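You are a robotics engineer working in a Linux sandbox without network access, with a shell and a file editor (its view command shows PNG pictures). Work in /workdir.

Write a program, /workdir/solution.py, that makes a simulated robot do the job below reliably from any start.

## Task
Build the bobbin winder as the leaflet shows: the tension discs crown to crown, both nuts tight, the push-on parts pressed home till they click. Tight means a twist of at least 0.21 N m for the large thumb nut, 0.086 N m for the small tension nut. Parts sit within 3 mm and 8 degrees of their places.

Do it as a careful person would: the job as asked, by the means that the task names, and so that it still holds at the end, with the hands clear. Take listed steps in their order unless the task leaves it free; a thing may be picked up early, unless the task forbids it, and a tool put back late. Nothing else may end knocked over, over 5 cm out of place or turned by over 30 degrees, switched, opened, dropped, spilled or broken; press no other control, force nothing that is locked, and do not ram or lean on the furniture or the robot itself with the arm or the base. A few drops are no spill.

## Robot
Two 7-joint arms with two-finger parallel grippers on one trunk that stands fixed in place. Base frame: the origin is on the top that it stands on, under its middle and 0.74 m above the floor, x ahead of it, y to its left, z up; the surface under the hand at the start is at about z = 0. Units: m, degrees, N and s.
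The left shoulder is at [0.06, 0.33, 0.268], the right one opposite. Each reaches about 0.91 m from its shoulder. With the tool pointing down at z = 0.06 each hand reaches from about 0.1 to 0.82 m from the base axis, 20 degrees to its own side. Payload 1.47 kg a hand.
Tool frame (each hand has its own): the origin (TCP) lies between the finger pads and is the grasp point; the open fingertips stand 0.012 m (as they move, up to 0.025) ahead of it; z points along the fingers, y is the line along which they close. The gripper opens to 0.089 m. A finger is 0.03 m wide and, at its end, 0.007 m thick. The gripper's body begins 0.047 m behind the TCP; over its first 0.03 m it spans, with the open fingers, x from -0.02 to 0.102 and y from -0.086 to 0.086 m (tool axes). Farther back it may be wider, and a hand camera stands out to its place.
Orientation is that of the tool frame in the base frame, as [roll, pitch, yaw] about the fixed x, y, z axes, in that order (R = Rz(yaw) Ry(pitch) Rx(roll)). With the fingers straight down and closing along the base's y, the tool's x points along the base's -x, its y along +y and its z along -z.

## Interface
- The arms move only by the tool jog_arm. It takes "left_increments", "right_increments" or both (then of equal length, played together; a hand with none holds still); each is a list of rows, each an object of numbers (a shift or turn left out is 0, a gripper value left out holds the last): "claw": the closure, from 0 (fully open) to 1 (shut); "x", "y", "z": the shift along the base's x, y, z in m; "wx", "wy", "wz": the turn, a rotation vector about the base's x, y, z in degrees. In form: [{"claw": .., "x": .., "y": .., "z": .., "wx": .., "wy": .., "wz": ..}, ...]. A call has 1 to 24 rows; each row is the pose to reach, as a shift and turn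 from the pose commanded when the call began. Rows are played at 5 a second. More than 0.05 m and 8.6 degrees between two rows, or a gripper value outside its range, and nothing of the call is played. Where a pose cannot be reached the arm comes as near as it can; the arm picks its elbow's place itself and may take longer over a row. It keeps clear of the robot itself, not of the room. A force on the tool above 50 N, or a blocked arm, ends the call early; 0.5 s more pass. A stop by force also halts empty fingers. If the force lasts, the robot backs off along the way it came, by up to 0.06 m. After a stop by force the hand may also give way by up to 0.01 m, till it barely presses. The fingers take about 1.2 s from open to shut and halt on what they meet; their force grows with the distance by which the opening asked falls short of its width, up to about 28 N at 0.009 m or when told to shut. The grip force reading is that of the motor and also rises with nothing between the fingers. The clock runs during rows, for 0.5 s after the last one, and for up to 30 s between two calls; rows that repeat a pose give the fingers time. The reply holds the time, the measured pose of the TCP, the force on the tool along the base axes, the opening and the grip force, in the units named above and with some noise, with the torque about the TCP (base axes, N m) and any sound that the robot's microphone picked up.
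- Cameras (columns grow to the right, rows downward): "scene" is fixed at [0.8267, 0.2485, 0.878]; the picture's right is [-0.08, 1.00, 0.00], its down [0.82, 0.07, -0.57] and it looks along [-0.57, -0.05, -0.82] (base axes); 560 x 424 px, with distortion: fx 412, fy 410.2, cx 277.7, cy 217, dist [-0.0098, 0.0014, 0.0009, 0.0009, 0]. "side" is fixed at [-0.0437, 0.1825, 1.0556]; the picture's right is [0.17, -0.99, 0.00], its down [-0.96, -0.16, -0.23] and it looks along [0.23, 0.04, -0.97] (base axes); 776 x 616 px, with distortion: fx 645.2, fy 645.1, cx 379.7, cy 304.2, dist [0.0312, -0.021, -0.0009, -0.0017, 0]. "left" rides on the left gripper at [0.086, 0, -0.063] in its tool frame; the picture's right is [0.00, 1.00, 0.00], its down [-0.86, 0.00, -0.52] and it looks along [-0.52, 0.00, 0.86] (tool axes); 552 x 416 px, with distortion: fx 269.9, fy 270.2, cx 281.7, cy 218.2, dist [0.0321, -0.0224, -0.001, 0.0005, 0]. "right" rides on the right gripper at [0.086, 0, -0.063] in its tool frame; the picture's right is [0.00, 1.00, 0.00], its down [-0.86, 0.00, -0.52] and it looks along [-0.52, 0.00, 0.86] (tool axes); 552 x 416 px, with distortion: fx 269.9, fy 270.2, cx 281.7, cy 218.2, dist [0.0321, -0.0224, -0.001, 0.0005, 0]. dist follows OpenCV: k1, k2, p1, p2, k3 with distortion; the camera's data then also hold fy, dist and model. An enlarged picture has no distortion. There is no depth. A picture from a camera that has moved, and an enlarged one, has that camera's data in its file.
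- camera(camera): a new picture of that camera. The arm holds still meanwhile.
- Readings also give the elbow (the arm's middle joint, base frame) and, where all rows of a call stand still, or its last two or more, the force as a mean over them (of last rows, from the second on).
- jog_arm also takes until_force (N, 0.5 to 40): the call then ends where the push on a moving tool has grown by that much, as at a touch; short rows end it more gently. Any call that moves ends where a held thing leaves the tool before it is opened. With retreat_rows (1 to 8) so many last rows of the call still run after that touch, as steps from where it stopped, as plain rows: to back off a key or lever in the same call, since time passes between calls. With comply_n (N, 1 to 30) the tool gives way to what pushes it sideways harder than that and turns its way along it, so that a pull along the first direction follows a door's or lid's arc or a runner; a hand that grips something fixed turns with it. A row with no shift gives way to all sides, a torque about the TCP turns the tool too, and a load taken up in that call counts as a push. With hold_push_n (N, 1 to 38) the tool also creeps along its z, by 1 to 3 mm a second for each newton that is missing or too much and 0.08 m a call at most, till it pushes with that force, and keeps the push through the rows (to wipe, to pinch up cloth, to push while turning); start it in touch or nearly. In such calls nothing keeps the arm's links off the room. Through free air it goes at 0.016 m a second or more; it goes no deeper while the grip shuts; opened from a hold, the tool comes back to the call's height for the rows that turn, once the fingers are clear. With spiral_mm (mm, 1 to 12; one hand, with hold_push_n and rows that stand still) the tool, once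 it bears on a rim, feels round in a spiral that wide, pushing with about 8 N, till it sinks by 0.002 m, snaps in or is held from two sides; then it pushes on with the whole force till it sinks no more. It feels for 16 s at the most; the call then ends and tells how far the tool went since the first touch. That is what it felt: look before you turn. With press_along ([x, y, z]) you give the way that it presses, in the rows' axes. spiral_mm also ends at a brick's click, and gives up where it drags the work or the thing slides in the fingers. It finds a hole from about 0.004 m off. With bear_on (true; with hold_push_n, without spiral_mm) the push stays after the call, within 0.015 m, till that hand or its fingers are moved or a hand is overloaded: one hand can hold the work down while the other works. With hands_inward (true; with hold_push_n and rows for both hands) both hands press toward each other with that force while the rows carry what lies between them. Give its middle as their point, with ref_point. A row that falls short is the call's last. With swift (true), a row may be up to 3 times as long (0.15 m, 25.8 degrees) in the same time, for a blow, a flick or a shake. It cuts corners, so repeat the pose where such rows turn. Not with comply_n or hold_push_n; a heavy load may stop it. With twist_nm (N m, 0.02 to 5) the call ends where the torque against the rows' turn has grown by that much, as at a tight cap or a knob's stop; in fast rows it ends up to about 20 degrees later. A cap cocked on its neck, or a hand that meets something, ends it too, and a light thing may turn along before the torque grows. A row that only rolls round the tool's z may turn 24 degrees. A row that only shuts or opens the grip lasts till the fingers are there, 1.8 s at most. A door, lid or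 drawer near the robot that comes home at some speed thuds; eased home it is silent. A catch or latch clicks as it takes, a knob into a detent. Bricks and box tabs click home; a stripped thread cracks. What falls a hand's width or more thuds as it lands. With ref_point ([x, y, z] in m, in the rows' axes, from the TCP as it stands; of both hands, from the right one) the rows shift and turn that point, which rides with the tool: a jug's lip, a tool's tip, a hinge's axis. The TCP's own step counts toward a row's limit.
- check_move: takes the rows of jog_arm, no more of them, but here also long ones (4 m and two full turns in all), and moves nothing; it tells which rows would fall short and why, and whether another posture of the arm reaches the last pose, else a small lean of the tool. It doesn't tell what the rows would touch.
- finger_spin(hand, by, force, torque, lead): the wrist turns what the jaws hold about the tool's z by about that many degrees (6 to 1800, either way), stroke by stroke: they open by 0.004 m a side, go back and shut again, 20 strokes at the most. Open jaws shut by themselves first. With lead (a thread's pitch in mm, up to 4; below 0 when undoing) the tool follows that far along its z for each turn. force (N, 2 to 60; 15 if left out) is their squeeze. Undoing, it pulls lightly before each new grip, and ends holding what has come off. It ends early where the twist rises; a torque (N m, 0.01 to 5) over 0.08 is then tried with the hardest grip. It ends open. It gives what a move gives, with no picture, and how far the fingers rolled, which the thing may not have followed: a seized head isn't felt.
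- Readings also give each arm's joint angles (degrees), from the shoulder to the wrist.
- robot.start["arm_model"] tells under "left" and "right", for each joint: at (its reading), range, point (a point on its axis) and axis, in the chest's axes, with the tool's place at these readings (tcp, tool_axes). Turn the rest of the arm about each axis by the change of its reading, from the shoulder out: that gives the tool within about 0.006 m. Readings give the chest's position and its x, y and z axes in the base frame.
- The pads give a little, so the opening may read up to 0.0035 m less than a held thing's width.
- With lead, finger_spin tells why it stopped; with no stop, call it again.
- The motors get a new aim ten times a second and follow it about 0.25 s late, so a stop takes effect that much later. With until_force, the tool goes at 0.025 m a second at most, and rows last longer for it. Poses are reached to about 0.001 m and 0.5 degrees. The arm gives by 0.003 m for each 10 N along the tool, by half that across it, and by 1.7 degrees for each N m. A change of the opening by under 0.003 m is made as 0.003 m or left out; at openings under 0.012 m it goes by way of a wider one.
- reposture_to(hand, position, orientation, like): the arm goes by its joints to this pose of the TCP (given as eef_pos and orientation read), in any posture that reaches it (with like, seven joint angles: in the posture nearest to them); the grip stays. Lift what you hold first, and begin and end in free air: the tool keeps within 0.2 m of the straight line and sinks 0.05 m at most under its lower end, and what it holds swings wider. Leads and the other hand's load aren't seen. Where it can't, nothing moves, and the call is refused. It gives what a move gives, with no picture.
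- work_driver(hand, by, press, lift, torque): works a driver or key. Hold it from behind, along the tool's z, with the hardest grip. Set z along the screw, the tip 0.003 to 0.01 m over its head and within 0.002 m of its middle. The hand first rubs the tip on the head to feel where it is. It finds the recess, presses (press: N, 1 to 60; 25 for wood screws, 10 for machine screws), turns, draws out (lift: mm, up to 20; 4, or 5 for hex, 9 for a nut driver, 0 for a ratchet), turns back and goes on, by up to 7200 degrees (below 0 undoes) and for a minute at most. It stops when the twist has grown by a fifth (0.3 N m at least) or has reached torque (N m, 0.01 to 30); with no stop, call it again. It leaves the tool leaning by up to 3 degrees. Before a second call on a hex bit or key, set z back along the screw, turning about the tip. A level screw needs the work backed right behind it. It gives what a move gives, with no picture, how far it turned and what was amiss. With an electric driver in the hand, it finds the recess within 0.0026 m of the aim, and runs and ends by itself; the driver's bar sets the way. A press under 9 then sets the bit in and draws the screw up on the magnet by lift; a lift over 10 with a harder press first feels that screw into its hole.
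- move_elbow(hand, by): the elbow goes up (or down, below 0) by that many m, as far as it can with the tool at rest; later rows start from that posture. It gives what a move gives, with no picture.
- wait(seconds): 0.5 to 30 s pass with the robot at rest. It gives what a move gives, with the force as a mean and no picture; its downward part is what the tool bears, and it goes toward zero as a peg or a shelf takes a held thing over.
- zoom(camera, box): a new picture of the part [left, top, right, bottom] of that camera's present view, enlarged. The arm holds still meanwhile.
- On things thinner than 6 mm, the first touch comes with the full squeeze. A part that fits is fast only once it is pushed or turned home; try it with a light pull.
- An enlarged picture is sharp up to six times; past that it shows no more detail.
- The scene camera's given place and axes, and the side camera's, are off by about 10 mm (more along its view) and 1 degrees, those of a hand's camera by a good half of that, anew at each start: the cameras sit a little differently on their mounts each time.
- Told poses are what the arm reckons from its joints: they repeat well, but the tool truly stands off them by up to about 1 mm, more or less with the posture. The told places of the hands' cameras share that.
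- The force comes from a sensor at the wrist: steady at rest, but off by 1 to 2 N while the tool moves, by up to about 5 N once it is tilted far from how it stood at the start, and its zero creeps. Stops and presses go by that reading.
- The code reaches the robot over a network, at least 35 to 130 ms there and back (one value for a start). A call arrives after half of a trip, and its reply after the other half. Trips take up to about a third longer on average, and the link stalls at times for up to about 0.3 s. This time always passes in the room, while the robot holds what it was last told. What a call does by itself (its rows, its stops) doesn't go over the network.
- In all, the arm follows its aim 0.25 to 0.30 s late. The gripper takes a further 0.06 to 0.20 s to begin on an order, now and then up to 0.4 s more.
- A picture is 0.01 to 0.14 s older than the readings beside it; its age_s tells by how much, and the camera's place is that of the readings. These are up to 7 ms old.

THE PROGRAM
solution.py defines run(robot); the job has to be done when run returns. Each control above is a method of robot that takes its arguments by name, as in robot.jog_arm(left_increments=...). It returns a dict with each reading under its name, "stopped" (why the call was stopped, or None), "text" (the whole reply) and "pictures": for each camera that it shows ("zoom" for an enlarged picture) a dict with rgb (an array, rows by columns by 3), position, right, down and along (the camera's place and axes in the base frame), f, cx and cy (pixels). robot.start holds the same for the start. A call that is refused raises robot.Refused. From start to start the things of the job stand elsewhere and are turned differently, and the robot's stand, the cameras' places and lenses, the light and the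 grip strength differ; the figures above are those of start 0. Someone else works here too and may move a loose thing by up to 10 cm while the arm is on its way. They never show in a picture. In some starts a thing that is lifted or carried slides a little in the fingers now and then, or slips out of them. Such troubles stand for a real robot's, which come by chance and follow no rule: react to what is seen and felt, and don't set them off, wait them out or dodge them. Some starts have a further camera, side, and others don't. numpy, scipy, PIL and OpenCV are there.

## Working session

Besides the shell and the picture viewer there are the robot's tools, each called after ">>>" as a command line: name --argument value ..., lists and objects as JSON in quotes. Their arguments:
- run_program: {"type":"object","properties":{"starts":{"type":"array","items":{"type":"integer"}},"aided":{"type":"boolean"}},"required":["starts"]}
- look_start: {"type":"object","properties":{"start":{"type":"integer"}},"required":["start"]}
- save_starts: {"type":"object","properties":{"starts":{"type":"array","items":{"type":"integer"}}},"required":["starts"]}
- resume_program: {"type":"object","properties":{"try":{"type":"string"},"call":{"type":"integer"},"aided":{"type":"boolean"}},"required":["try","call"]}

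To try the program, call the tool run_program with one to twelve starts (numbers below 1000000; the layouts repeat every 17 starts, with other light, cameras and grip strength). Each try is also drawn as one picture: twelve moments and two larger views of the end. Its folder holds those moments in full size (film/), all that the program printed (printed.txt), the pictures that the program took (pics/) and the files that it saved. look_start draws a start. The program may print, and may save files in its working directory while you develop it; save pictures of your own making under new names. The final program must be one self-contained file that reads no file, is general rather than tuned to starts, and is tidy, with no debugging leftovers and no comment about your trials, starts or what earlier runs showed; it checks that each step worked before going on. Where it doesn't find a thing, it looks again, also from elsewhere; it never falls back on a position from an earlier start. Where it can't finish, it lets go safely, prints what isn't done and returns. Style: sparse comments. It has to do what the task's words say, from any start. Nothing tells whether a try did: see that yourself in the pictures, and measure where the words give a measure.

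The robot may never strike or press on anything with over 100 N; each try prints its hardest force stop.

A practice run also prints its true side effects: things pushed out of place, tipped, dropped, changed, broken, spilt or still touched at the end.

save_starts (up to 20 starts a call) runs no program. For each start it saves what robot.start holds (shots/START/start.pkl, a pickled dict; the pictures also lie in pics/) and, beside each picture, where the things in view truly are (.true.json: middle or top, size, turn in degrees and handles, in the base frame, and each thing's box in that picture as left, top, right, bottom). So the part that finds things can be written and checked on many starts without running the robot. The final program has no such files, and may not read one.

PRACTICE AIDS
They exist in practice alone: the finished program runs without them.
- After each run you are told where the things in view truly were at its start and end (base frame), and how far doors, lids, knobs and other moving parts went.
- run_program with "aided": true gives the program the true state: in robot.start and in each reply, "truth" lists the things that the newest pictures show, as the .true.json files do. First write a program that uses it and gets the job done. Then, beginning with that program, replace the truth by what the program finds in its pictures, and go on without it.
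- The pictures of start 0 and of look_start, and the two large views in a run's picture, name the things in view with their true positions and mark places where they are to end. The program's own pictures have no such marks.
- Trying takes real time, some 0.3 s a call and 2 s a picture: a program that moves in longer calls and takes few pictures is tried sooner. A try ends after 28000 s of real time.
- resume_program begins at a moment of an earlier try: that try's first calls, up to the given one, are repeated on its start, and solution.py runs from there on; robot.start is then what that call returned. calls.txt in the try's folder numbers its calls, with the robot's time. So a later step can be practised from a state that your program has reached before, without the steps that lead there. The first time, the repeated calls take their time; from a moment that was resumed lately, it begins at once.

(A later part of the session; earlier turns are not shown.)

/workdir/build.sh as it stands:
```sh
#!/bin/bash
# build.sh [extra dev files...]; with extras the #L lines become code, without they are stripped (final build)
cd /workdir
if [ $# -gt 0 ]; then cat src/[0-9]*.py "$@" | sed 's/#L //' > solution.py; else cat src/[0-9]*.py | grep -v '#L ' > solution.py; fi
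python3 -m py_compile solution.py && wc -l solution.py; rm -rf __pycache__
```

View /workdir/v/a.png

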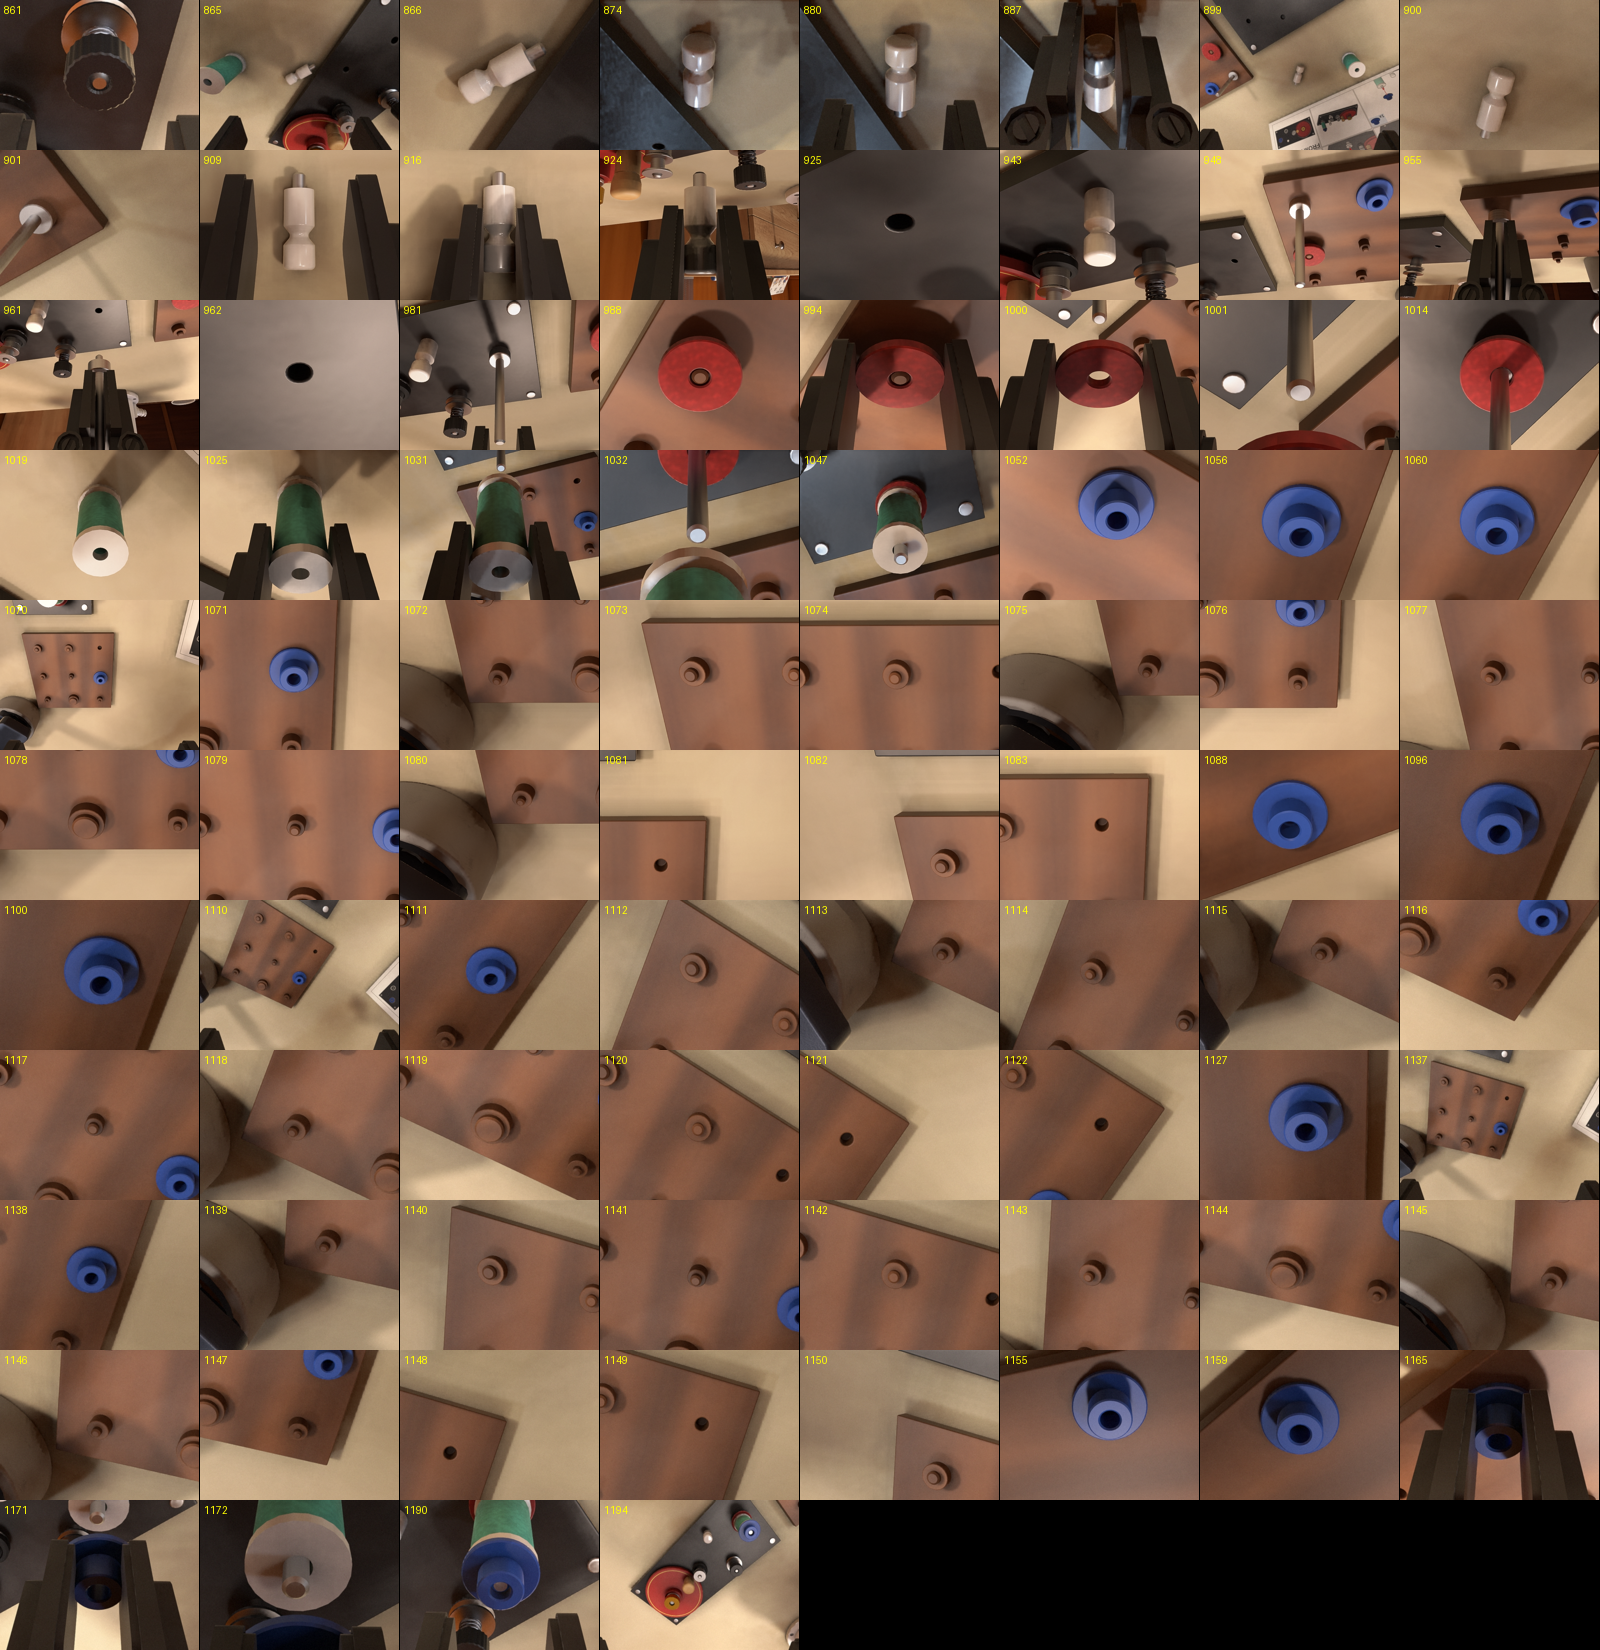

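```bash
cd /workdir; ./build.sh dev/trace.py; sed -n 176,323p src/45_parts.py
```

```text
2352 solution.py
        gaps = {name: distances(blocks_of(PARTS[name].solid, guesses[name].pose), sight).min() for name in guesses}
        nearest = min((gaps[name] for name in guesses if guesses[name].score > 0.7 * SURE), default=np.inf)
        return {name: guesses[name] for name in guesses if gaps[name] < max(nearest, 0) + 3}

    def put_down(self, view, name, pose):
        """A part's pose, put down on its support if the picture allows that."""
        solid, middle = PARTS[name].solid, middle_of(name, pose)
        stance = min(solid.stances, key=lambda stance: abs(tilt_of(stance) - tilt_of(pose)))
        stance = frame(turn=heading(axis_of(pose)) * Z) @ (np.eye(4) if pose[2, 2] > 0.9 else stance)
        (support, level), rest = self.support_under(middle), middle_of(name, stance)
        levels = [level]
        if support == 'board' and abs(pose[2, 2]) > 0.9:
            levels = [TOP + PARTS[name].seat] if name == 'spool pin' else [level, PEG_SHOULDER]

        def fitted(height):
            start = moved(stance, view.on_level(view.project(middle), height + rest[2]) - rest)
            found = swung(name, start, fit(lambda x: [(view, solid, swung(name, start, x))], np.zeros(6),
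                                           [1, 1, 0.02, 0.02, 0.02, 4], [1.2, 0.7, 0.4, 0.3]))
            to_peg = distances(self.things.get('pegs', ()), np.r_[found[:2, 3], TOP + 5, 0])
            through_peg = to_peg < 2 and solid.bore < PEG_RADIUS and len(levels) > 1
            unlikely = 0.2 * (to_peg > -3) if height == PEG_SHOULDER else 0.6 * through_peg
            return view.support(solid, found, slack=0.15)[0] - unlikely, found

        resting = max(map(fitted, levels), key=lambda entry: entry[0])[1]
        askew = angle_between(axis_of(stance), axis_of(pose)) * (3 if name == 'wheel' else 1)
        above = (middle - middle_of(name, resting))[2]  # a dark chamfer makes a part look smaller, hence lower
        off = max(askew / 7, max(above, -above / 2.5) / (3.5 * len(levels)))
        return resting if off < max(1, norm(view.eye - middle) / 130) else pose

    def forget(self, point, radius):
        self.sightings = [guesses for guesses in self.sightings if norm(where(guesses) - point) > radius]
        self.sort_out()

    def forget_part(self, name):
        self.sightings = [guesses for guesses in self.sightings if guesses.get(name, ()) is not self.loose.get(name)]
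        self.sort_out()

    def note(self, guesses):
        """Adds a sighting, unless a better one of the same thing is at hand."""
        if guesses and all(best(old).score < best(guesses).score for old in self.sightings
                           if norm(where(old) - where(guesses)) < 14):
            self.forget(where(guesses), 14)
            self.sightings.append(guesses)
            self.sort_out()

    def sort_out(self):
        """Gives each name to one of the things seen, so that the scores add up to the most."""
        names = self.unbuilt()
        scores = np.array([[guesses.get(name, (0,))[0] for name in names] for guesses in self.sightings])
        scores = scores.reshape(len(self.sightings), len(names))
        self.loose = {names[k]: self.sightings[i][names[k]] for i, k in zip(*linear_sum_assignment(scores, True))
                      if scores[i, k] > 0}
        for name in PARTS:
            pose = self.pose_of(name)
            bodies = [] if pose is None else bodies_of(name, pose)
            self.things[name] = [block for body in bodies for block in blocks_of(*body)]

    def taken(self, points):
        """How near these points come to something that is known."""
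        blocks = [block for name in (*self.known(), 'axle', 'pin', 'post') for block in self.things[name]]
        marks = apply(self.plate, [*SCREWS, (*SITES['guide hole'], 0), (*SITES['spool hole'], 0),
                                   *(PLATE.half * [[1, 1, 0], [1, -1, 0], [-1, 1, 0], [-1, -1, 0]])])
        return min(distances(blocks, np.c_[points, 0 * points[:, 0]]).min(), norm(marks[:, None] - points).min() - 4)

    def scan(self, point, any_stance, wanted=None, yaw_costs=0):
        """Looks at the bench round a point and closer at all that is new there; returns the picture.

        A wanted part is also looked for right next to the things that are known."""
        hand, view = self.look(self.ready_hands(), point, 340, 300, yaw_costs=yaw_costs)
        if view is None:
            return None
        self.find_board(view)
        for guesses in list(self.sightings):
            name = max(guesses, key=lambda name: guesses[name].score)
            if (self.in_view(view, where(guesses)[None])[0]
                    and view.support(PARTS[name].solid, guesses[name].pose, slack=2)[0] < 0.3):
                self.forget(where(guesses), 1)
        closer, fallen = None, [name for name in self.unbuilt() if any_stance and not self.sure_of(name)]
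        for spot in self.spots(view) if 'wheel' in self.unbuilt() else ():
            if not self.sure_of('wheel'):
                self.note(self.recognise(view, spot, ['wheel'], fallen))
        for spot in self.spots(view):
            pixel = view.project(spot)
            new = self.taken(np.linspace(view.on_level(pixel, 0), view.on_level(pixel, 90), 40)) > 3
            if new or (wanted and not self.sure_of(wanted) and norm(spot - point) < 120):
                if closer is None or norm(closer.project(spot) - closer.size / 2) > 60 + 50 * (not new):
                    closer = self.zoom(hand, spot, 80)
                guesses = self.recognise(closer, spot, self.unbuilt() if new else [wanted], fallen)
                if new or (guesses and self.taken(where(guesses)[None]) > 1):
                    self.note(guesses)
        return view

    def search(self, names, around, any_stance=False):
        """Looks over the bench, outward from a point, till these parts are found."""
        grid = np.mgrid[-480:481:20, -340:301:20, 8:9].reshape(3, -1).T
        unseen = apply(self.room, grid)
        unseen = unseen[self.on_bench(unseen)]
        for _ in range(16):
            if all(self.sure_of(name) for name in names) or not len(unseen):
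                break
            worth = np.exp(-(norm(unseen - around) / 150) ** 1.5)
            apart = norm(unseen[:, None] - unseen)
            point = unseen[(np.exp(-(apart / 120) ** 2) @ worth).argmax()]
            view = self.scan(point, any_stance)
            seen = norm(unseen - point) < (70 if view is None else 30)
            unseen = unseen[~(seen if view is None else seen | self.in_view(view, unseen))]

    def find(self, name):
        """Looks for a part where it was last seen, from several sides, and then all over the bench."""
        around, crowding = self.last_seen.get(name, place_of(self.board if self.board is not None else self.plate)), 0
        around = np.r_[around[:2], 8]
        for count in range(4):
            if count == 2:
                self.search([name], around, True)
            if self.sure_of(name):
                return
            view = self.scan(around, True, name if count else None, crowding)
            if view is not None:
                crowding = crowding + 5 * np.cos(np.radians(YAWS - heading(view.eye - around)) / 2) ** 4
        if name not in self.loose:
            raise Impasse(f'the {name} was not found')

    def survey(self):
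        hand = retried(self.find_plate)
        retried(self.find_leaflet, hand)
        for each in (hand, self.other(hand)):
            retried(self.calibrate, each)
        if not self.ready_hands():
            raise Impasse('neither hand camera could be lined up with the base plate')
        self.set_plate(self.ready_hands()[0].plate)
        retried(self.scan, apply(self.plate, (PLATE.half[0] + 100, 0, 0)), False)
        retried(self.search, PARTS, place_of(self.plate))
        self.things['unseen'] = [box(frame(), (-900, -900, 0), (900, 900, 56))]

    def inspect(self, hand, name):
        """Measures a loose part from close by."""
        spot = middle_of(name, self.loose[name].pose)
        view = self.zoom(hand, spot, 22 + 1.1 * size_of(name))
        fallen = name in self.last_seen or tilt_of(self.loose[name].pose) > 30
        guesses = self.recognise(view, spot, self.unbuilt(), [name] if fallen else [])
        self.forget_part(name)
        self.forget(spot, 14)
        self.note(guesses)
        if name not in guesses or self.loose.get(name) is not guesses[name] or guesses[name].score < 0.7 * SURE:
            self.last_seen[name] = spot
            raise Trouble(f'the {name} is not where it was')
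        if name == 'wheel':
            pose = guesses[name].pose
```

>>> run_program --starts '[101,96,95]'

```text
start 101: the program ran to its end; ended at 1435 s after 984 calls; force stops 0; side effects: none; picture: runs/057_start101/film.png
truly, at the start (base frame, m): axle bush middle [0.485, 0.296, 0.012], turned 95.0 degrees; drive wheel middle [0.555, 0.202, 0.013], turned -128.0 degrees; flat washer middle [0.17, 0.057, 0.021], turned -135.0 degrees; bobbin spindle middle [0.46, 0.344, 0.018], turned 123.0 degrees; steel bobbin middle [0.545, 0.338, 0.006], turned -126.0 degrees; tension disc middle [0.131, 0.018, 0.022], turned -135.0 degrees; tension disc middle [0.092, -0.021, 0.022], turned -135.0 degrees; tension spring middle [0.163, -0.033, 0.019], turned -129.0 degrees; felt pad middle [0.209, 0.018, 0.022], turned -135.0 degrees; mint thread spool middle [0.454, 0.065, 0.028], turned -2.0 degrees; large thumb nut middle [0.681, 0.33, 0.008], turned 74.0 degrees; crank knob middle [0.258, 0.284, 0.01], turned 97.0 degrees; rubber tyre middle [0.131, -0.06, 0.024], turned -135.0 degrees; small tension nut middle [0.311, 0.307, 0.006], turned 153.0 degrees; guide post middle [0.373, 0.098, 0.007], turned 17.0 degrees; spool pin middle [0.247, -0.021, 0.047], turned -135.0 degrees
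truly, at the end (base frame, m): axle bush middle [0.378, 0.216, 0.03], turned 72.0 degrees; drive wheel middle [0.378, 0.215, 0.031], turned -135.0 degrees; flat washer middle [0.378, 0.215, 0.043], turned -45.0 degrees; bobbin spindle middle [0.329, 0.167, 0.034], turned 114.0 degrees; steel bobbin middle [0.329, 0.167, 0.044], turned -129.0 degrees; tension disc middle [0.269, 0.152, 0.026], turned -69.0 degrees; tension disc middle [0.269, 0.152, 0.03], turned -144.0 degrees; tension spring middle [0.27, 0.152, 0.039], turned 89.0 degrees; felt pad middle [0.263, 0.084, 0.022], turned -124.0 degrees; mint thread spool middle [0.263, 0.082, 0.052], turned 27.0 degrees; large thumb nut middle [0.378, 0.216, 0.052], turned 50.0 degrees; crank knob middle [0.349, 0.185, 0.045], turned 45.0 degrees; rubber tyre middle [0.329, 0.167, 0.022], turned -49.0 degrees; small tension nut middle [0.269, 0.152, 0.052], turned 63.0 degrees; guide post middle [0.317, 0.105, 0.025], turned -99.0 degrees; spool pin middle [0.263, 0.083, 0.047], turned -138.0 degrees
Mishap: the spring is not in its place.
Mishap: the fingers missed the stopper.
The bobbin winder is built: tyre clicked, large nut tight at 0.41 N m, knob clicked, small nut tight at 0.15 N m, guide post clicked, spool pin clicked, stopper clicked
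t 1435.1 cpu 163

start 96: the program ran to its end; ended at 1449 s after 972 calls; force stops 0; side effects: none; picture: runs/057_start96/film.png
truly, at the start (base frame, m): axle bush middle [0.308, 0.417, 0.012], turned 93.0 degrees; drive wheel middle [0.386, 0.307, 0.013], turned -142.0 degrees; flat washer middle [0.23, 0.01, 0.021], turned -90.0 degrees; bobbin spindle middle [0.395, 0.116, 0.018], turned 39.0 degrees; steel bobbin middle [0.348, 0.421, 0.006], turned -44.0 degrees; tension disc middle [0.23, -0.045, 0.022], turned -90.0 degrees; tension disc middle [0.23, -0.1, 0.022], turned -90.0 degrees; tension spring middle [0.273, -0.044, 0.019], turned -92.0 degrees; felt pad middle [0.285, 0.01, 0.022], turned -90.0 degrees; mint thread spool middle [0.138, -0.133, 0.028], turned 146.0 degrees; large thumb nut middle [0.175, 0.515, 0.008], turned -167.0 degrees; crank knob middle [0.089, 0.21, 0.01], turned 57.0 degrees; rubber tyre middle [0.319, -0.101, 0.016], turned -91.0 degrees; small tension nut middle [0.205, 0.371, 0.006], turned 54.0 degrees; guide post middle [0.171, 0.169, 0.007], turned 56.0 degrees; spool pin middle [0.34, 0.01, 0.047], turned -90.0 degrees
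truly, at the end (base frame, m): axle bush middle [0.265, 0.27, 0.03], turned 12.0 degrees; drive wheel middle [0.265, 0.27, 0.031], turned -90.0 degrees; flat washer middle [0.265, 0.27, 0.043], turned -30.0 degrees; bobbin spindle middle [0.265, 0.2, 0.034], turned 63.0 degrees; steel bobbin middle [0.265, 0.2, 0.044], turned -117.0 degrees; tension disc middle [0.233, 0.148, 0.026], turned -100.0 degrees; tension disc middle [0.233, 0.148, 0.03], turned -118.0 degrees; tension spring middle [0.232, 0.149, 0.039], turned -133.0 degrees; felt pad middle [0.277, 0.095, 0.022], turned -78.0 degrees; mint thread spool middle [0.277, 0.095, 0.052], turned 155.0 degrees; large thumb nut middle [0.265, 0.27, 0.052], turned 53.0 degrees; crank knob middle [0.265, 0.227, 0.044], turned -91.0 degrees; rubber tyre middle [0.265, 0.2, 0.022], turned -11.0 degrees; small tension nut middle [0.233, 0.148, 0.052], turned -115.0 degrees; guide post middle [0.3, 0.148, 0.025], turned -54.0 degrees; spool pin middle [0.277, 0.095, 0.047], turned -93.0 degrees
Mishap: the fingers missed the bush.
Mishap: the fingers missed the guide post.
Mishap: the fingers missed the guide post.
Mishap: the fingers missed the guide post.
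Mishap: the fingers missed the guide post.
Mishap: the fingers missed the guide post.
The bobbin winder is built: tyre clicked, large nut tight at 0.36 N m, knob clicked, small nut tight at 0.17 N m, guide post clicked, spool pin clicked, stopper clicked
t 1449.3 cpu 161

start 95: the program ran to its end; ended at 1401 s after 953 calls; force stops 0; side effects: none; picture: runs/057_start95/film.png
truly, at the start (base frame, m): axle bush middle [0.166, 0.522, 0.012], turned -34.0 degrees; drive wheel middle [0.3, 0.392, 0.013], turned 81.0 degrees; flat washer middle [0.23, 0.01, 0.021], turned -90.0 degrees; bobbin spindle middle [0.358, 0.212, 0.018], turned -67.0 degrees; steel bobbin middle [0.143, 0.248, 0.006], turned -29.0 degrees; tension disc middle [0.23, -0.045, 0.022], turned -90.0 degrees; tension disc middle [0.23, -0.1, 0.022], turned -90.0 degrees; tension spring middle [0.319, -0.037, 0.019], turned -73.0 degrees; felt pad middle [0.285, 0.01, 0.022], turned -90.0 degrees; mint thread spool middle [0.064, 0.145, 0.028], turned 70.0 degrees; large thumb nut middle [0.163, 0.451, 0.008], turned -128.0 degrees; crank knob middle [0.232, 0.512, 0.01], turned 39.0 degrees; rubber tyre middle [0.285, -0.1, 0.024], turned -90.0 degrees; small tension nut middle [0.407, 0.487, 0.006], turned 125.0 degrees; guide post middle [0.523, -0.007, 0.007], turned 158.0 degrees; spool pin middle [0.34, 0.01, 0.047], turned -90.0 degrees
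truly, at the end (base frame, m): drive wheel middle [0.265, 0.27, 0.032], turned -90.0 degrees; flat washer middle [0.265, 0.271, 0.043], turned -58.0 degrees; bobbin spindle middle [0.265, 0.201, 0.034], turned -71.0 degrees; steel bobbin middle [0.264, 0.201, 0.044], turned -42.0 degrees; tension disc middle [0.233, 0.148, 0.026], turned -44.0 degrees; tension disc middle [0.233, 0.148, 0.03], turned -42.0 degrees; tension spring middle [0.232, 0.149, 0.039], turned 35.0 degrees; felt pad middle [0.277, 0.095, 0.022], turned -99.0 degrees; mint thread spool middle [0.277, 0.096, 0.052], turned 24.0 degrees; large thumb nut middle [0.265, 0.27, 0.052], turned -168.0 degrees; crank knob middle [0.265, 0.228, 0.044], turned -104.0 degrees; rubber tyre middle [0.265, 0.201, 0.022], turned -95.0 degrees; small tension nut middle [0.233, 0.148, 0.052], turned 166.0 degrees; guide post middle [0.3, 0.148, 0.025], turned 47.0 degrees; spool pin middle [0.277, 0.095, 0.047], turned -109.0 degrees; spool stopper middle [0.277, 0.096, 0.087], turned -45.0 degrees
The bobbin winder is built: tyre clicked, large nut tight at 0.33 N m, knob clicked, small nut tight at 0.15 N m, guide post clicked, spool pin clicked, stopper clicked
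t 1400.5 cpu 179
```

```bash
cd /workdir; awk '/===== stopper/{f=1} f' runs/057_start101/log.txt | grep -v "view \|seen .* \[\]" | cut -c1-230 | head -48
```

```text
===== stopper 1362.5 156.354632475
  [1364.3] jog_arm right_increments:2r:claw=0.70 -> [263.7  82.6 183.7] w26.8 F [ 0.3 -0.5  0.2]   | 
  [1366.1] reposture_to hand:right like:[62, -22, 0, 158, 0, 43, 84] -> [206.  -58.7 117.6] w26.8 F [ 0.3 -0.1  0.4] dq 3.0  | 
  [1367.3] wait seconds:0.5 -> [206.2 -58.3 117.7] w26.8 F [0.  0.1 0.6]   | 
   seen [206. -58.  25.] [('stopper', 139, np.float64(0.88), 0, [206.1, -64.6, 16.7])]
PICK stopper right cost 3.5 lean 0 off [ 0.24 -6.45 -8.  ] [0. 0. 0.] grip [-0.   -0.   29.79]
  [1370.5] reposture_to hand:right like:[61, -22, 0, 160, 0, 42, -7] -> [206.  -65.  109.6] w26.8 F [ 0.1 -0.5  0.5] dq 1.0  | 
  [1371.7] wait seconds:0.5 -> [206.2 -64.8 109.7] w26.8 F [ 0.1 -0.2  0.7]   | 
   seen [206. -65.  17.] [('stopper', 113, np.float64(0.78), 0, [208.1, -60.2, 24.7])]
PICK stopper right cost 5.6 lean 0 off [1.99 4.47 8.  ] [-0. -0.  0.] grip [ 0.    0.   29.79]
  [1373.0] reposture_to hand:right like:[61, -22, 0, 158, 0, 44, -7] -> [208.5 -60.2 117.8] w26.8 F [ 0.5  0.  -0.3] dq 1.0  | 
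  [1374.2] wait seconds:0.5 -> [208.3 -60.  117.8] w26.8 F [ 0.3 -0.5  0.1]   | 
   seen [208. -60.  25.] [('stopper', 109, np.float64(0.76), 0, [208.2, -59.8, 24.7])]
PICK stopper right cost 3.4 lean 0 off [ 0.14  0.37 -0.  ] [ 0. -0. -0.] grip [-0.   -0.   29.79]
  [1375.4] jog_arm right_increments:2r:x=0.14 y=0.37 z=-51.50 wx=0.00 wy=-0.00 -> [208.2 -59.9  66.7] w26.8 F [0.4 0.1 0.8]   | 
  [1376.8] jog_arm right_increments:4r:z=-13.50 until_force:4 -> [208.5 -60.1  52.9] w26.8 F [0.  0.  0.5]   | 
  [1378.0] jog_arm right_increments:3r:z=-3.00 until_force:3 -> [208.2 -60.   49.8] w26.8 F [ 0.2 -0.2  0.3]   | 
  [1379.8] jog_arm right_increments:3r:claw=1.00 -> [208.2 -60.1  49.8] w0.0 F [ 0.5 -0.2  0.1]   | 
PRINT Mishap: the fingers missed the stopper.
MISHAP 1379.8 the fingers missed the stopper
  [1381.4] jog_arm right_increments:2r:claw=0.56 -> [208.2 -60.1  49.7] w38.9 F [ 0.1 -0.4  0.4]   | 
  [1382.6] jog_arm right_increments:2r:z=68.00 -> [208.4 -59.7 117.9] w38.9 F [ 0.2 -0.2  0.1]   | 
  [1384.1] reposture_to hand:right like:[59, -21, 0, 134, 0, 67, 14] -> [249.8 -18.5 252.6] w38.9 F [ 0.2 -0.1  0.5] dq 2.0  | 
  [1385.9] jog_arm right_increments:2r:claw=0.00 -> [249.9 -18.6 253. ] w88.8 F [ 0.4 -0.2  0.4]   | 
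  [1387.0] wait seconds:0.5 -> [249.9 -18.6 253. ] w88.8 F [ 0.3 -0.3  0.3]   | 
   seen [214. -65.  20.] [('stopper', 132, np.float64(0.82), 0, [213.0, -61.8, 24.7])]
  [1391.2] jog_arm right_increments:2r:claw=0.70 -> [249.9 -18.6 252.9] w26.4 F [ 0.4 -0.4  0.3]   | 
  [1393.7] reposture_to hand:right like:[60, -22, 0, 158, 0, 43, 92] -> [212.8 -61.7 117.7] w26.4 F [ 0.5 -0.5  0.3] dq 2.0  | 
  [1394.9] wait seconds:0.5 -> [213.  -61.5 117.9] w26.4 F [ 0.3 -0.6  0.5]   | 
   seen [213. -62.  25.] [('stopper', 139, np.float64(0.87), 0, [209.8, -64.9, 16.7])]
PICK stopper right cost 3.8 lean 0 off [-3.19 -3.09 -8.  ] [0. 0. 0.] grip [ 0.    0.   29.79]
  [1397.2] reposture_to hand:right like:[61, -21, 0, 159, 0, 42, 139] -> [209.9 -65.  109.6] w26.4 F [ 0.5 -0.6  0.6] dq 2.0  | 
  [1398.4] wait seconds:0.5 -> [210.  -64.9 109.7] w26.4 F [ 0.4 -0.4  0.8]   | 
   seen [210. -65.  17.] [('stopper', 138, np.float64(0.88), 0, [209.9, -64.6, 16.7])]
PICK stopper right cost 5.6 lean 0 off [0.1  0.26 0.  ] [ 0. -0. -0.] grip [ 0.    0.   29.79]
  [1399.7] jog_arm right_increments:2r:x=0.10 y=0.26 z=-51.50 wx=0.00 wy=-0.00 -> [210.4 -64.5  57.9] w26.4 F [ 0.2 -0.3  0.6]   | 
  [1401.1] jog_arm right_increments:4r:z=-13.50 until_force:4 -> [210.3 -64.9  45.1] w26.4 F [ 0.1 -0.4  0.7]   | 
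  [1402.3] jog_arm right_increments:3r:z=-3.00 until_force:3 -> [210.  -64.1  42.2] w26.4 F [-0.1  0.   0. ]   | 
  [1404.1] jog_arm right_increments:3r:claw=1.00 -> [210.  -64.1  42.2] w15.6 F [-0.3 -0.4  0.4]   | 
  [1405.2] wait seconds:0.5 -> [210.  -64.1  42.2] w15.6 F [-0.1 -0.2  0.4]   | 
GRIP stopper rest [-0.08  0.21 -0.03  0.02 -0.26 -0.  ] 0.59
  [1406.3] jog_arm right_increments:2r:z=6.00 -> [210.1 -64.1  47.8] w15.6 F [ 0.5 -0.4  0.3]   | 
  [1407.3] jog_arm right_increments:2r:z=62.00 -> [210.  -65.  110.1] w15.6 F [0.2 0.  0.6]   | 
  [1408.8] reposture_to hand:right like:[64, 4, 0, 126, 0, 49, 120] -> [264.3  83.8 148.4] w15.6 F [ 0.6 -0.8  0.3] dq 2.0  | 
  [1410.0] wait seconds:0.5 -> [264.   82.9 148.3] w15.6 F [ 0.1 -0.1  0.5]   | 
   likely [ 0.    0.01 -0.01 -0.   -0.13 -0.  ] 0.61 free [-0.46  0.04  0.3   0.03 -2.05  0.  ] 0.68
GRIP stopper  [ 0.    0.01 -0.01 -0.   -0.13 -0.  ] 0.61
HOME stopper [0.27 0.39] 1.00 26
```

```bash
cd /workdir; awk '/===== guide post/{f=1} /===== spool pin/{f=0} f' runs/057_start96/log.txt | grep -v "seen .* \[\]" | grep -v "reposture\|wait\|check_move" | cut -c1-200 | head -64
```

```text
===== guide post 1024.5 73.536186155
  [1030.8] jog_arm right_increments:2r:claw=0.00 -> [169.2 158.2  98.1] w88.8 F [-0.1  0.  -0.3]   | 
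  view 132 right at [173. 172.   7.] 200
  view 133 right at [173. 172.   7.] 68.2
   seen [173. 172.   7.] [('guide post', 82, np.float64(0.79), 90, [173.2, 171.2, 7.0])]
  [1064.2] jog_arm right_increments:2r:claw=0.72 -> [169.2 158.2  98. ] w24.8 F [ 0.   0.1 -0.2]   | 
  view 134 right at [173. 171.   7.] 68.2
   seen [173. 171.   7.] [('guide post', 86, np.float64(0.81), 90, [173.0, 171.2, 7.0])]
PICK guide post right cost 9.2 lean 0 off [-0.27 -0.04  0.  ] [-0.    0.   -0.07] grip [-9.    0.   18.96]
  [1068.0] jog_arm right_increments:2r:x=-0.28 y=-0.03 z=-46.70 wx=-0.00 wy=0.00 wz=-0.07 -> [164.9 159.6  47.2] w24.8 F [-0.2  0.3  0.2]   | 
  [1069.7] jog_arm right_increments:5r:z=-18.30 until_force:4 -> [164.7 159.3  28.6] w24.8 F [-0.1 -0.5  0.2]   | 
  [1071.5] jog_arm right_increments:6r:z=-5.07 until_force:3 -> [164.6 159.4  25.8] w24.8 F [-0.4 -0.4  0.5]  stopped in row 6 (right hand): the force on the tool changed by as much as was asked; the 
  [1072.3] jog_arm right_increments:1r:z=0.47 -> [164.6 159.6  25.8] w24.8 F [-0.4 -0.3  0.5]   | 
  [1074.2] jog_arm right_increments:3r:claw=1.00 -> [164.7 159.6  25.9] w14.0 F [-0.4 -0.1  0.4]   | 
  view 135 right at [173. 171.   7.] 64.0
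GRIP guide post rest [ 0.13  0.21 -0.05 -0.   -0.11  0.11] 0.60
  [1076.4] jog_arm right_increments:2r:z=6.00 -> [164.6 159.4  32.4] w14.0 F [-0.1  0.1  0. ]   | 
  [1077.6] jog_arm right_increments:2r:z=61.69 -> [165.  159.1  94.6] w14.0 F [-0.4  0.  -0.3]   | 
REARRANGE guide post -> 89.99999999999201 [102.84  40.44   7.  ] (0, 2, 4)
  [1081.3] jog_arm right_increments:2r:z=-52.00 -> [136.4  30.7  42. ] w14.0 F [-0.3  0.   0.4]   | 
  [1084.0] jog_arm right_increments:10r:z=-14.00 until_force:3 -> [136.4  30.4  27.7] w14.0 F [-0.2  0.1 -0.1]   | 
  [1085.4] jog_arm right_increments:2r:claw=0.71 -> [136.4  30.4  27.6] w26.5 F [-0.1  0.3  0.1]   | 
  [1086.5] jog_arm right_increments:2r:z=66.00 -> [136.7  29.8  93.7] w26.5 F [-0.5 -0.2 -0.2]   | 
  [1091.1] jog_arm right_increments:2r:claw=0.00 -> [155.5  91.5 252.4] w88.8 F [-0.4 -0.3  0.3]   | 
  view 136 right at [126.  41.   8.] 300
  view 137 right at [232.  15.  20.] 80
  view 138 right at [ 36. -45.   8.] 80
   seen [ 36. -45.   8.] [('guide post', 24, np.float64(0.44), 90, [24.2, -78.5, 7.0])]
  view 139 right at [231. -39.  20.] 80
  view 140 right at [142.  29.   8.] 80
   seen [142.  29.   8.] [('guide post', 92, np.float64(0.85), 90, [126.5, 40.0, 7.0])]
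  view 141 right at [230. -94.  20.] 80
  view 142 right at [58.  7.  8.] 80
  view 143 right at [207.  37.  20.] 80
  view 144 right at [ 210. -110.   20.] 80
  view 145 right at [ 189. -135.    8.] 80
  view 146 right at [ 79. -17.   8.] 80
  view 147 right at [37. 43.  8.] 80
  [1099.9] jog_arm right_increments:2r:claw=0.72 -> [155.5  91.5 252.3] w24.8 F [-0.4 -0.4  0.4]   | 
  view 148 right at [127.  40.   7.] 68.2
   seen [127.  40.   7.] [('guide post', 86, np.float64(0.82), 90, [126.2, 39.7, 7.0])]
PICK guide post right cost 9.9 lean 55 off [-0.33 -0.3   0.  ] [0.   0.   0.15] grip [10.08 -0.   50.09]
  [1109.0] jog_arm right_increments:2r:x=-0.35 y=-0.32 z=-46.90 wx=0.00 wy=0.00 wz=0.15 -> [109.5  56.9  48.5] w24.8 F [-1.  -0.8  0.7]   | 
  [1110.7] jog_arm right_increments:5r:z=-18.10 until_force:4 -> [109.5  56.3  29.9] w24.8 F [-1.  -1.2  1.2]   | 
  [1112.5] jog_arm right_increments:6r:z=-5.04 until_force:3 -> [109.5  56.1  28.1] w24.8 F [-1.  -1.3  1.1]   | right hand out of reach, approached as far as the arm can: row 6 (row 6: the arm would 
  [1113.3] jog_arm right_increments:1r:z=2.04 -> [109.6  56.1  30.3] w24.8 F [-0.8 -1.3  1. ]   | 
PRINT Mishap: the fingers missed the guide post.
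MISHAP 1113.3 the fingers missed the guide post
  [1114.6] jog_arm right_increments:2r:claw=0.63 -> [109.7  56.2  30.3] w32.7 F [-0.8 -1.2  1. ]   | 
  [1115.7] jog_arm right_increments:2r:z=68.00 -> [109.4  55.6  97.8] w32.7 F [-0.9 -1.6  0.5]   | 
  [1120.4] jog_arm right_increments:2r:claw=0.00 -> [176.9  10.7 253. ] w88.8 F [-0.5  0.  -0.2]   | 
  view 149 right at [126.  40.   8.] 300
  view 150 right at [234.  10.  20.] 80
  view 151 right at [ 75. 255.   8.] 80
  view 152 right at [140.  28.   8.] 80
   seen [140.  28.   8.] [('guide post', 85, np.float64(0.74), 90, [125.9, 40.5, 7.0])]
  view 153 right at [60.  5.  8.] 80
  view 154 right at [210.  31.  20.] 80
  view 155 right at [ 78. -27.   8.] 80
  [1127.9] jog_arm right_increments:2r:claw=0.72 -> [176.9  10.7 253. ] w24.8 F [-0.5  0.  -0.1]   | 
  view 156 right at [126.  41.   7.] 68.2
   seen [126.  41.   7.] [('guide post', 88, np.float64(0.83), 90, [126.1, 39.7, 7.0])]
PICK guide post right cost 12.6 lean 55 off [ 0.19 -0.84  0.  ] [0.   0.   0.08] grip [10.08  0.   50.09]
  [1132.8] jog_arm right_increments:2r:x=0.18 y=-0.85 z=-46.90 wx=0.00 wy=0.00 wz=0.08 -> [109.8  56.8  48.6] w24.8 F [-0.9 -1.2  0.8]   | 
```

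```bash
cd /workdir; awk '/===== guide post/{f=1} /===== spool pin/{f=0} f' runs/057_start96/log.txt | grep "PICK\|until_force:3\|MISHAP\|REARR" | cut -c1-420; grep -n "pegs" src/*.py | cut -c1-200; grep -n "def find_board" -A32 src/40_find.py | grep -v '#L'; grep -n "def jog" -A42 src/20_arm.py | grep -v '#L'
```

```text
PICK guide post right cost 9.2 lean 0 off [-0.27 -0.04  0.  ] [-0.    0.   -0.07] grip [-9.    0.   18.96]
  [1071.5] jog_arm right_increments:6r:z=-5.07 until_force:3 -> [164.6 159.4  25.8] w24.8 F [-0.4 -0.4  0.5]  stopped in row 6 (right hand): the force on the tool changed by as much as was asked; the  | 
REARRANGE guide post -> 89.99999999999201 [102.84  40.44   7.  ] (0, 2, 4)
  [1084.0] jog_arm right_increments:10r:z=-14.00 until_force:3 -> [136.4  30.4  27.7] w14.0 F [-0.2  0.1 -0.1]   | 
PICK guide post right cost 9.9 lean 55 off [-0.33 -0.3   0.  ] [0.   0.   0.15] grip [10.08 -0.   50.09]
  [1112.5] jog_arm right_increments:6r:z=-5.04 until_force:3 -> [109.5  56.1  28.1] w24.8 F [-1.  -1.3  1.1]   | right hand out of reach, approached as far as the arm can: row 6 (row 6: the arm would meet the robot's body; short by 0.003 m and 0.0 degrees)
MISHAP 1113.3 the fingers missed the guide post
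PICK guide post right cost 12.6 lean 55 off [ 0.19 -0.84  0.  ] [0.   0.   0.08] grip [10.08  0.   50.09]
  [1136.3] jog_arm right_increments:6r:z=-5.04 until_force:3 -> [109.6  55.9  28.2] w24.8 F [-1.2 -1.3  0.9]   | right hand out of reach, approached as far as the arm can: row 6 (row 6: the arm would meet the robot's body; short by 0.003 m and 0.0 degrees)
MISHAP 1137.1 the fingers missed the guide post
PICK guide post right cost 15.7 lean 55 off [ 0.38 -0.41  0.  ] [0.   0.   0.09] grip [10.08 -0.   50.09]
  [1160.1] jog_arm right_increments:6r:z=-5.04 until_force:3 -> [109.3  56.3  28.3] w24.3 F [-1.2 -1.1  0.6]   | 
MISHAP 1160.9 the fingers missed the guide post
PICK guide post right cost 18.7 lean 55 off [ 0.25 -0.52  0.  ] [0.   0.   0.06] grip [10.08  0.   50.09]
  [1183.9] jog_arm right_increments:6r:z=-5.03 until_force:3 -> [108.9  56.4  28.3] w24.3 F [-1. -1.  1.]   | 
MISHAP 1184.7 the fingers missed the guide post
PICK guide post right cost 21.6 lean 55 off [ 0.47 -0.77  0.  ] [0.   0.   0.11] grip [10.08 -0.   50.09]
  [1208.6] jog_arm right_increments:6r:z=-5.04 until_force:3 -> [109.5  56.1  28.1] w24.8 F [-1.1 -1.2  0.7]   | 
MISHAP 1209.5 the fingers missed the guide post
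PICK guide post right cost 24.7 lean 55 off [ 0.58 -0.41  0.  ] [0.   0.   0.01] grip [10.08 -0.   50.09]
  [1232.8] jog_arm right_increments:6r:z=-5.03 until_force:3 -> [109.7  56.5  28.1] w24.3 F [-1.1 -1.3  1. ]   | 
src/40_find.py:183:        self.things['pegs'] = [cylinder(self.board @ frame((u * PEG_PITCH, v * PEG_PITCH, 0)), PEG_RADIUS, 11)
src/40_find.py:189:        clear = self.in_sight(view.eye, points, ('unseen', 'pegs', *PARTS, *SITES)) > 2
src/45_parts.py:194:            to_peg = distances(self.things.get('pegs', ()), np.r_[found[:2, 3], TOP + 5, 0])
162:    def find_board(self, view):
163-        def over_plate(points):
164-            return (abs(apply(inverse(self.plate), points)) < PLATE.half + 8)[..., :2].all(-1)
165-
166-        def share(pose):
167-            found, length = view.support(BOARD, pose, slack=1)
168-            return found * min(1, length / 150)
169-
170-        if self.board_share > 0.6 and not view.shows(place_of(self.board), -60):
171-            return
172-        contrast, rough = find_dark_slab(view, BOARD, TOP, over_plate)
173-        if contrast < 0.35:
174-            return
175-        starts = [shifted(rough, np.r_[rough[:3, :2] @ (u, v), 0, 0, 0]) for u in (-7, 0, 7) for v in (-7, 0, 7)]
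176-        poses = [shifted(start, fit(lambda x: [(view, BOARD, shifted(start, x))], np.zeros(6), [6, 6, 0.1, 0.1, 0.1, 3],
177-                                    [4, 3, 2, 1.5])) for start in starts]
178-        found = max(poses, key=share)
179-        if self.board is not None and share(found) < max(share(self.board), min(self.board_share, 0.6)):
180-            return
181-        self.board, self.board_share = found, share(found)
182-        self.things['board'] = [box(self.board, -BOARD.half - TOP * Z, BOARD.half)]
183-        self.things['pegs'] = [cylinder(self.board @ frame((u * PEG_PITCH, v * PEG_PITCH, 0)), PEG_RADIUS, 11)
184-                               for u in (-1, 0, 1) for v in (-1, 0, 1)]
185-
186-    def in_view(self, view, points):
187-        """Whether the picture shows these places on the bench, and some room round them."""
188-        framed = view.shows(points[:, None] + 16 * np.array([X, -X, Y, -Y]), spare=3).all(1)
189-        clear = self.in_sight(view.eye, points, ('unseen', 'pegs', *PARTS, *SITES)) > 2
190-        return framed & clear & (norm(points - view.eye) < 560)
191-
192-    def on_bench(self, points):
193-        solid = [block for name in ('leaflet', 'walls', 'mast', 'feet') for block in self.things[name]]
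194-        return distances(solid, np.c_[points, np.full(len(points), 4)]) > 0
390:    def jog(self, hand, target, width=None, step=40, dwell=0, **manner):
391-        """Moves straight to a target; tells whether something stopped the move."""
392-        rows = self.rows(hand, target, width, step)
393-        reply = self.call('jog_arm', **{hand.side + '_increments': (rows + rows[-1:] * dwell)[:24]}, **manner)
394-        if reply['stopped']:
395-            way = unit(place_of(target - hand.aim))
396-            target = moved(target, way * (way @ place_of(hand.pose - target)))
397-        slack = 3 + 0.6 * norm(hand.force)
398-        astray = norm(place_of(hand.pose - target)) > slack or norm(turn_between(hand.pose, target)) > slack
399-        hand.aim = hand.pose if astray else target
400-        self.check_hold(hand, reply)
401-        return bool(reply['stopped'])
402-
403-    def set_jaws(self, hand, width):
404-        self.jog(hand, hand.aim, width, dwell=1)
405-
406-    def withdraw(self, hand):
407-        """Goes straight up to the height from which the hand came down."""
408-        if hand.hover > hand.aim[2, 3] + 1:
409-            self.jog(hand, raised(hand.aim, hand.hover - hand.aim[2, 3]))
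410-
411-    def ease(self, hand, target, home, floor, limit, twist=0, slow_to=0):
412-        """Works a hand down the axis of `home`, where the thing that it pushes lies when the tool is at the target.
413-
414-        The steps are short down to the height slow_to and wherever there is a push. They allow for the arm's give and
415-        yield to side forces, and a thing that sticks is twisted to and fro. It ends at the height floor, at a snap,
416-        or stuck under more than limit(height) newtons, and returns the height.
417-        """
418-        grip, rest, give, snaps = inverse(target) @ home, hand.force, hand.give(), self.snaps
419-        drift, before = np.zeros(6), np.inf
420-        for count in range(70):
421-            (*astray, height), push = place_of(inverse(home) @ hand.pose @ grip), hand.force - rest
422-            stuck, before = push[2] > 2 and before - height < 0.6, height
424-            if height < floor + 0.3 or self.snaps > snaps or push[2] > limit(height) + 4 * (not stuck):
425-                break
426-            drift[:2] = np.clip(drift[:2] + 0.12 * push[:2] - 0.5 * home[:2, :2] @ astray, -3, 3)
427-            free = push[2] < 2 and slow_to > height > max(floor, 0) + 7
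428-            step = height - max(floor, 0) - 3 if free else min(2 - 0.5 * stuck, height - floor)
429-            level = place_of(inverse(home) @ hand.aim @ grip)[2] - step
430-            pose = home @ frame(level * Z, (stuck and push[2] > 5) * (-1) ** count * twist * Z) @ inverse(grip)
431-            sag = give * [1, 1, 0, 1, 1, 1] * (max(push[2], 0) + stuck * step / give[2])
432-            if not free:
```

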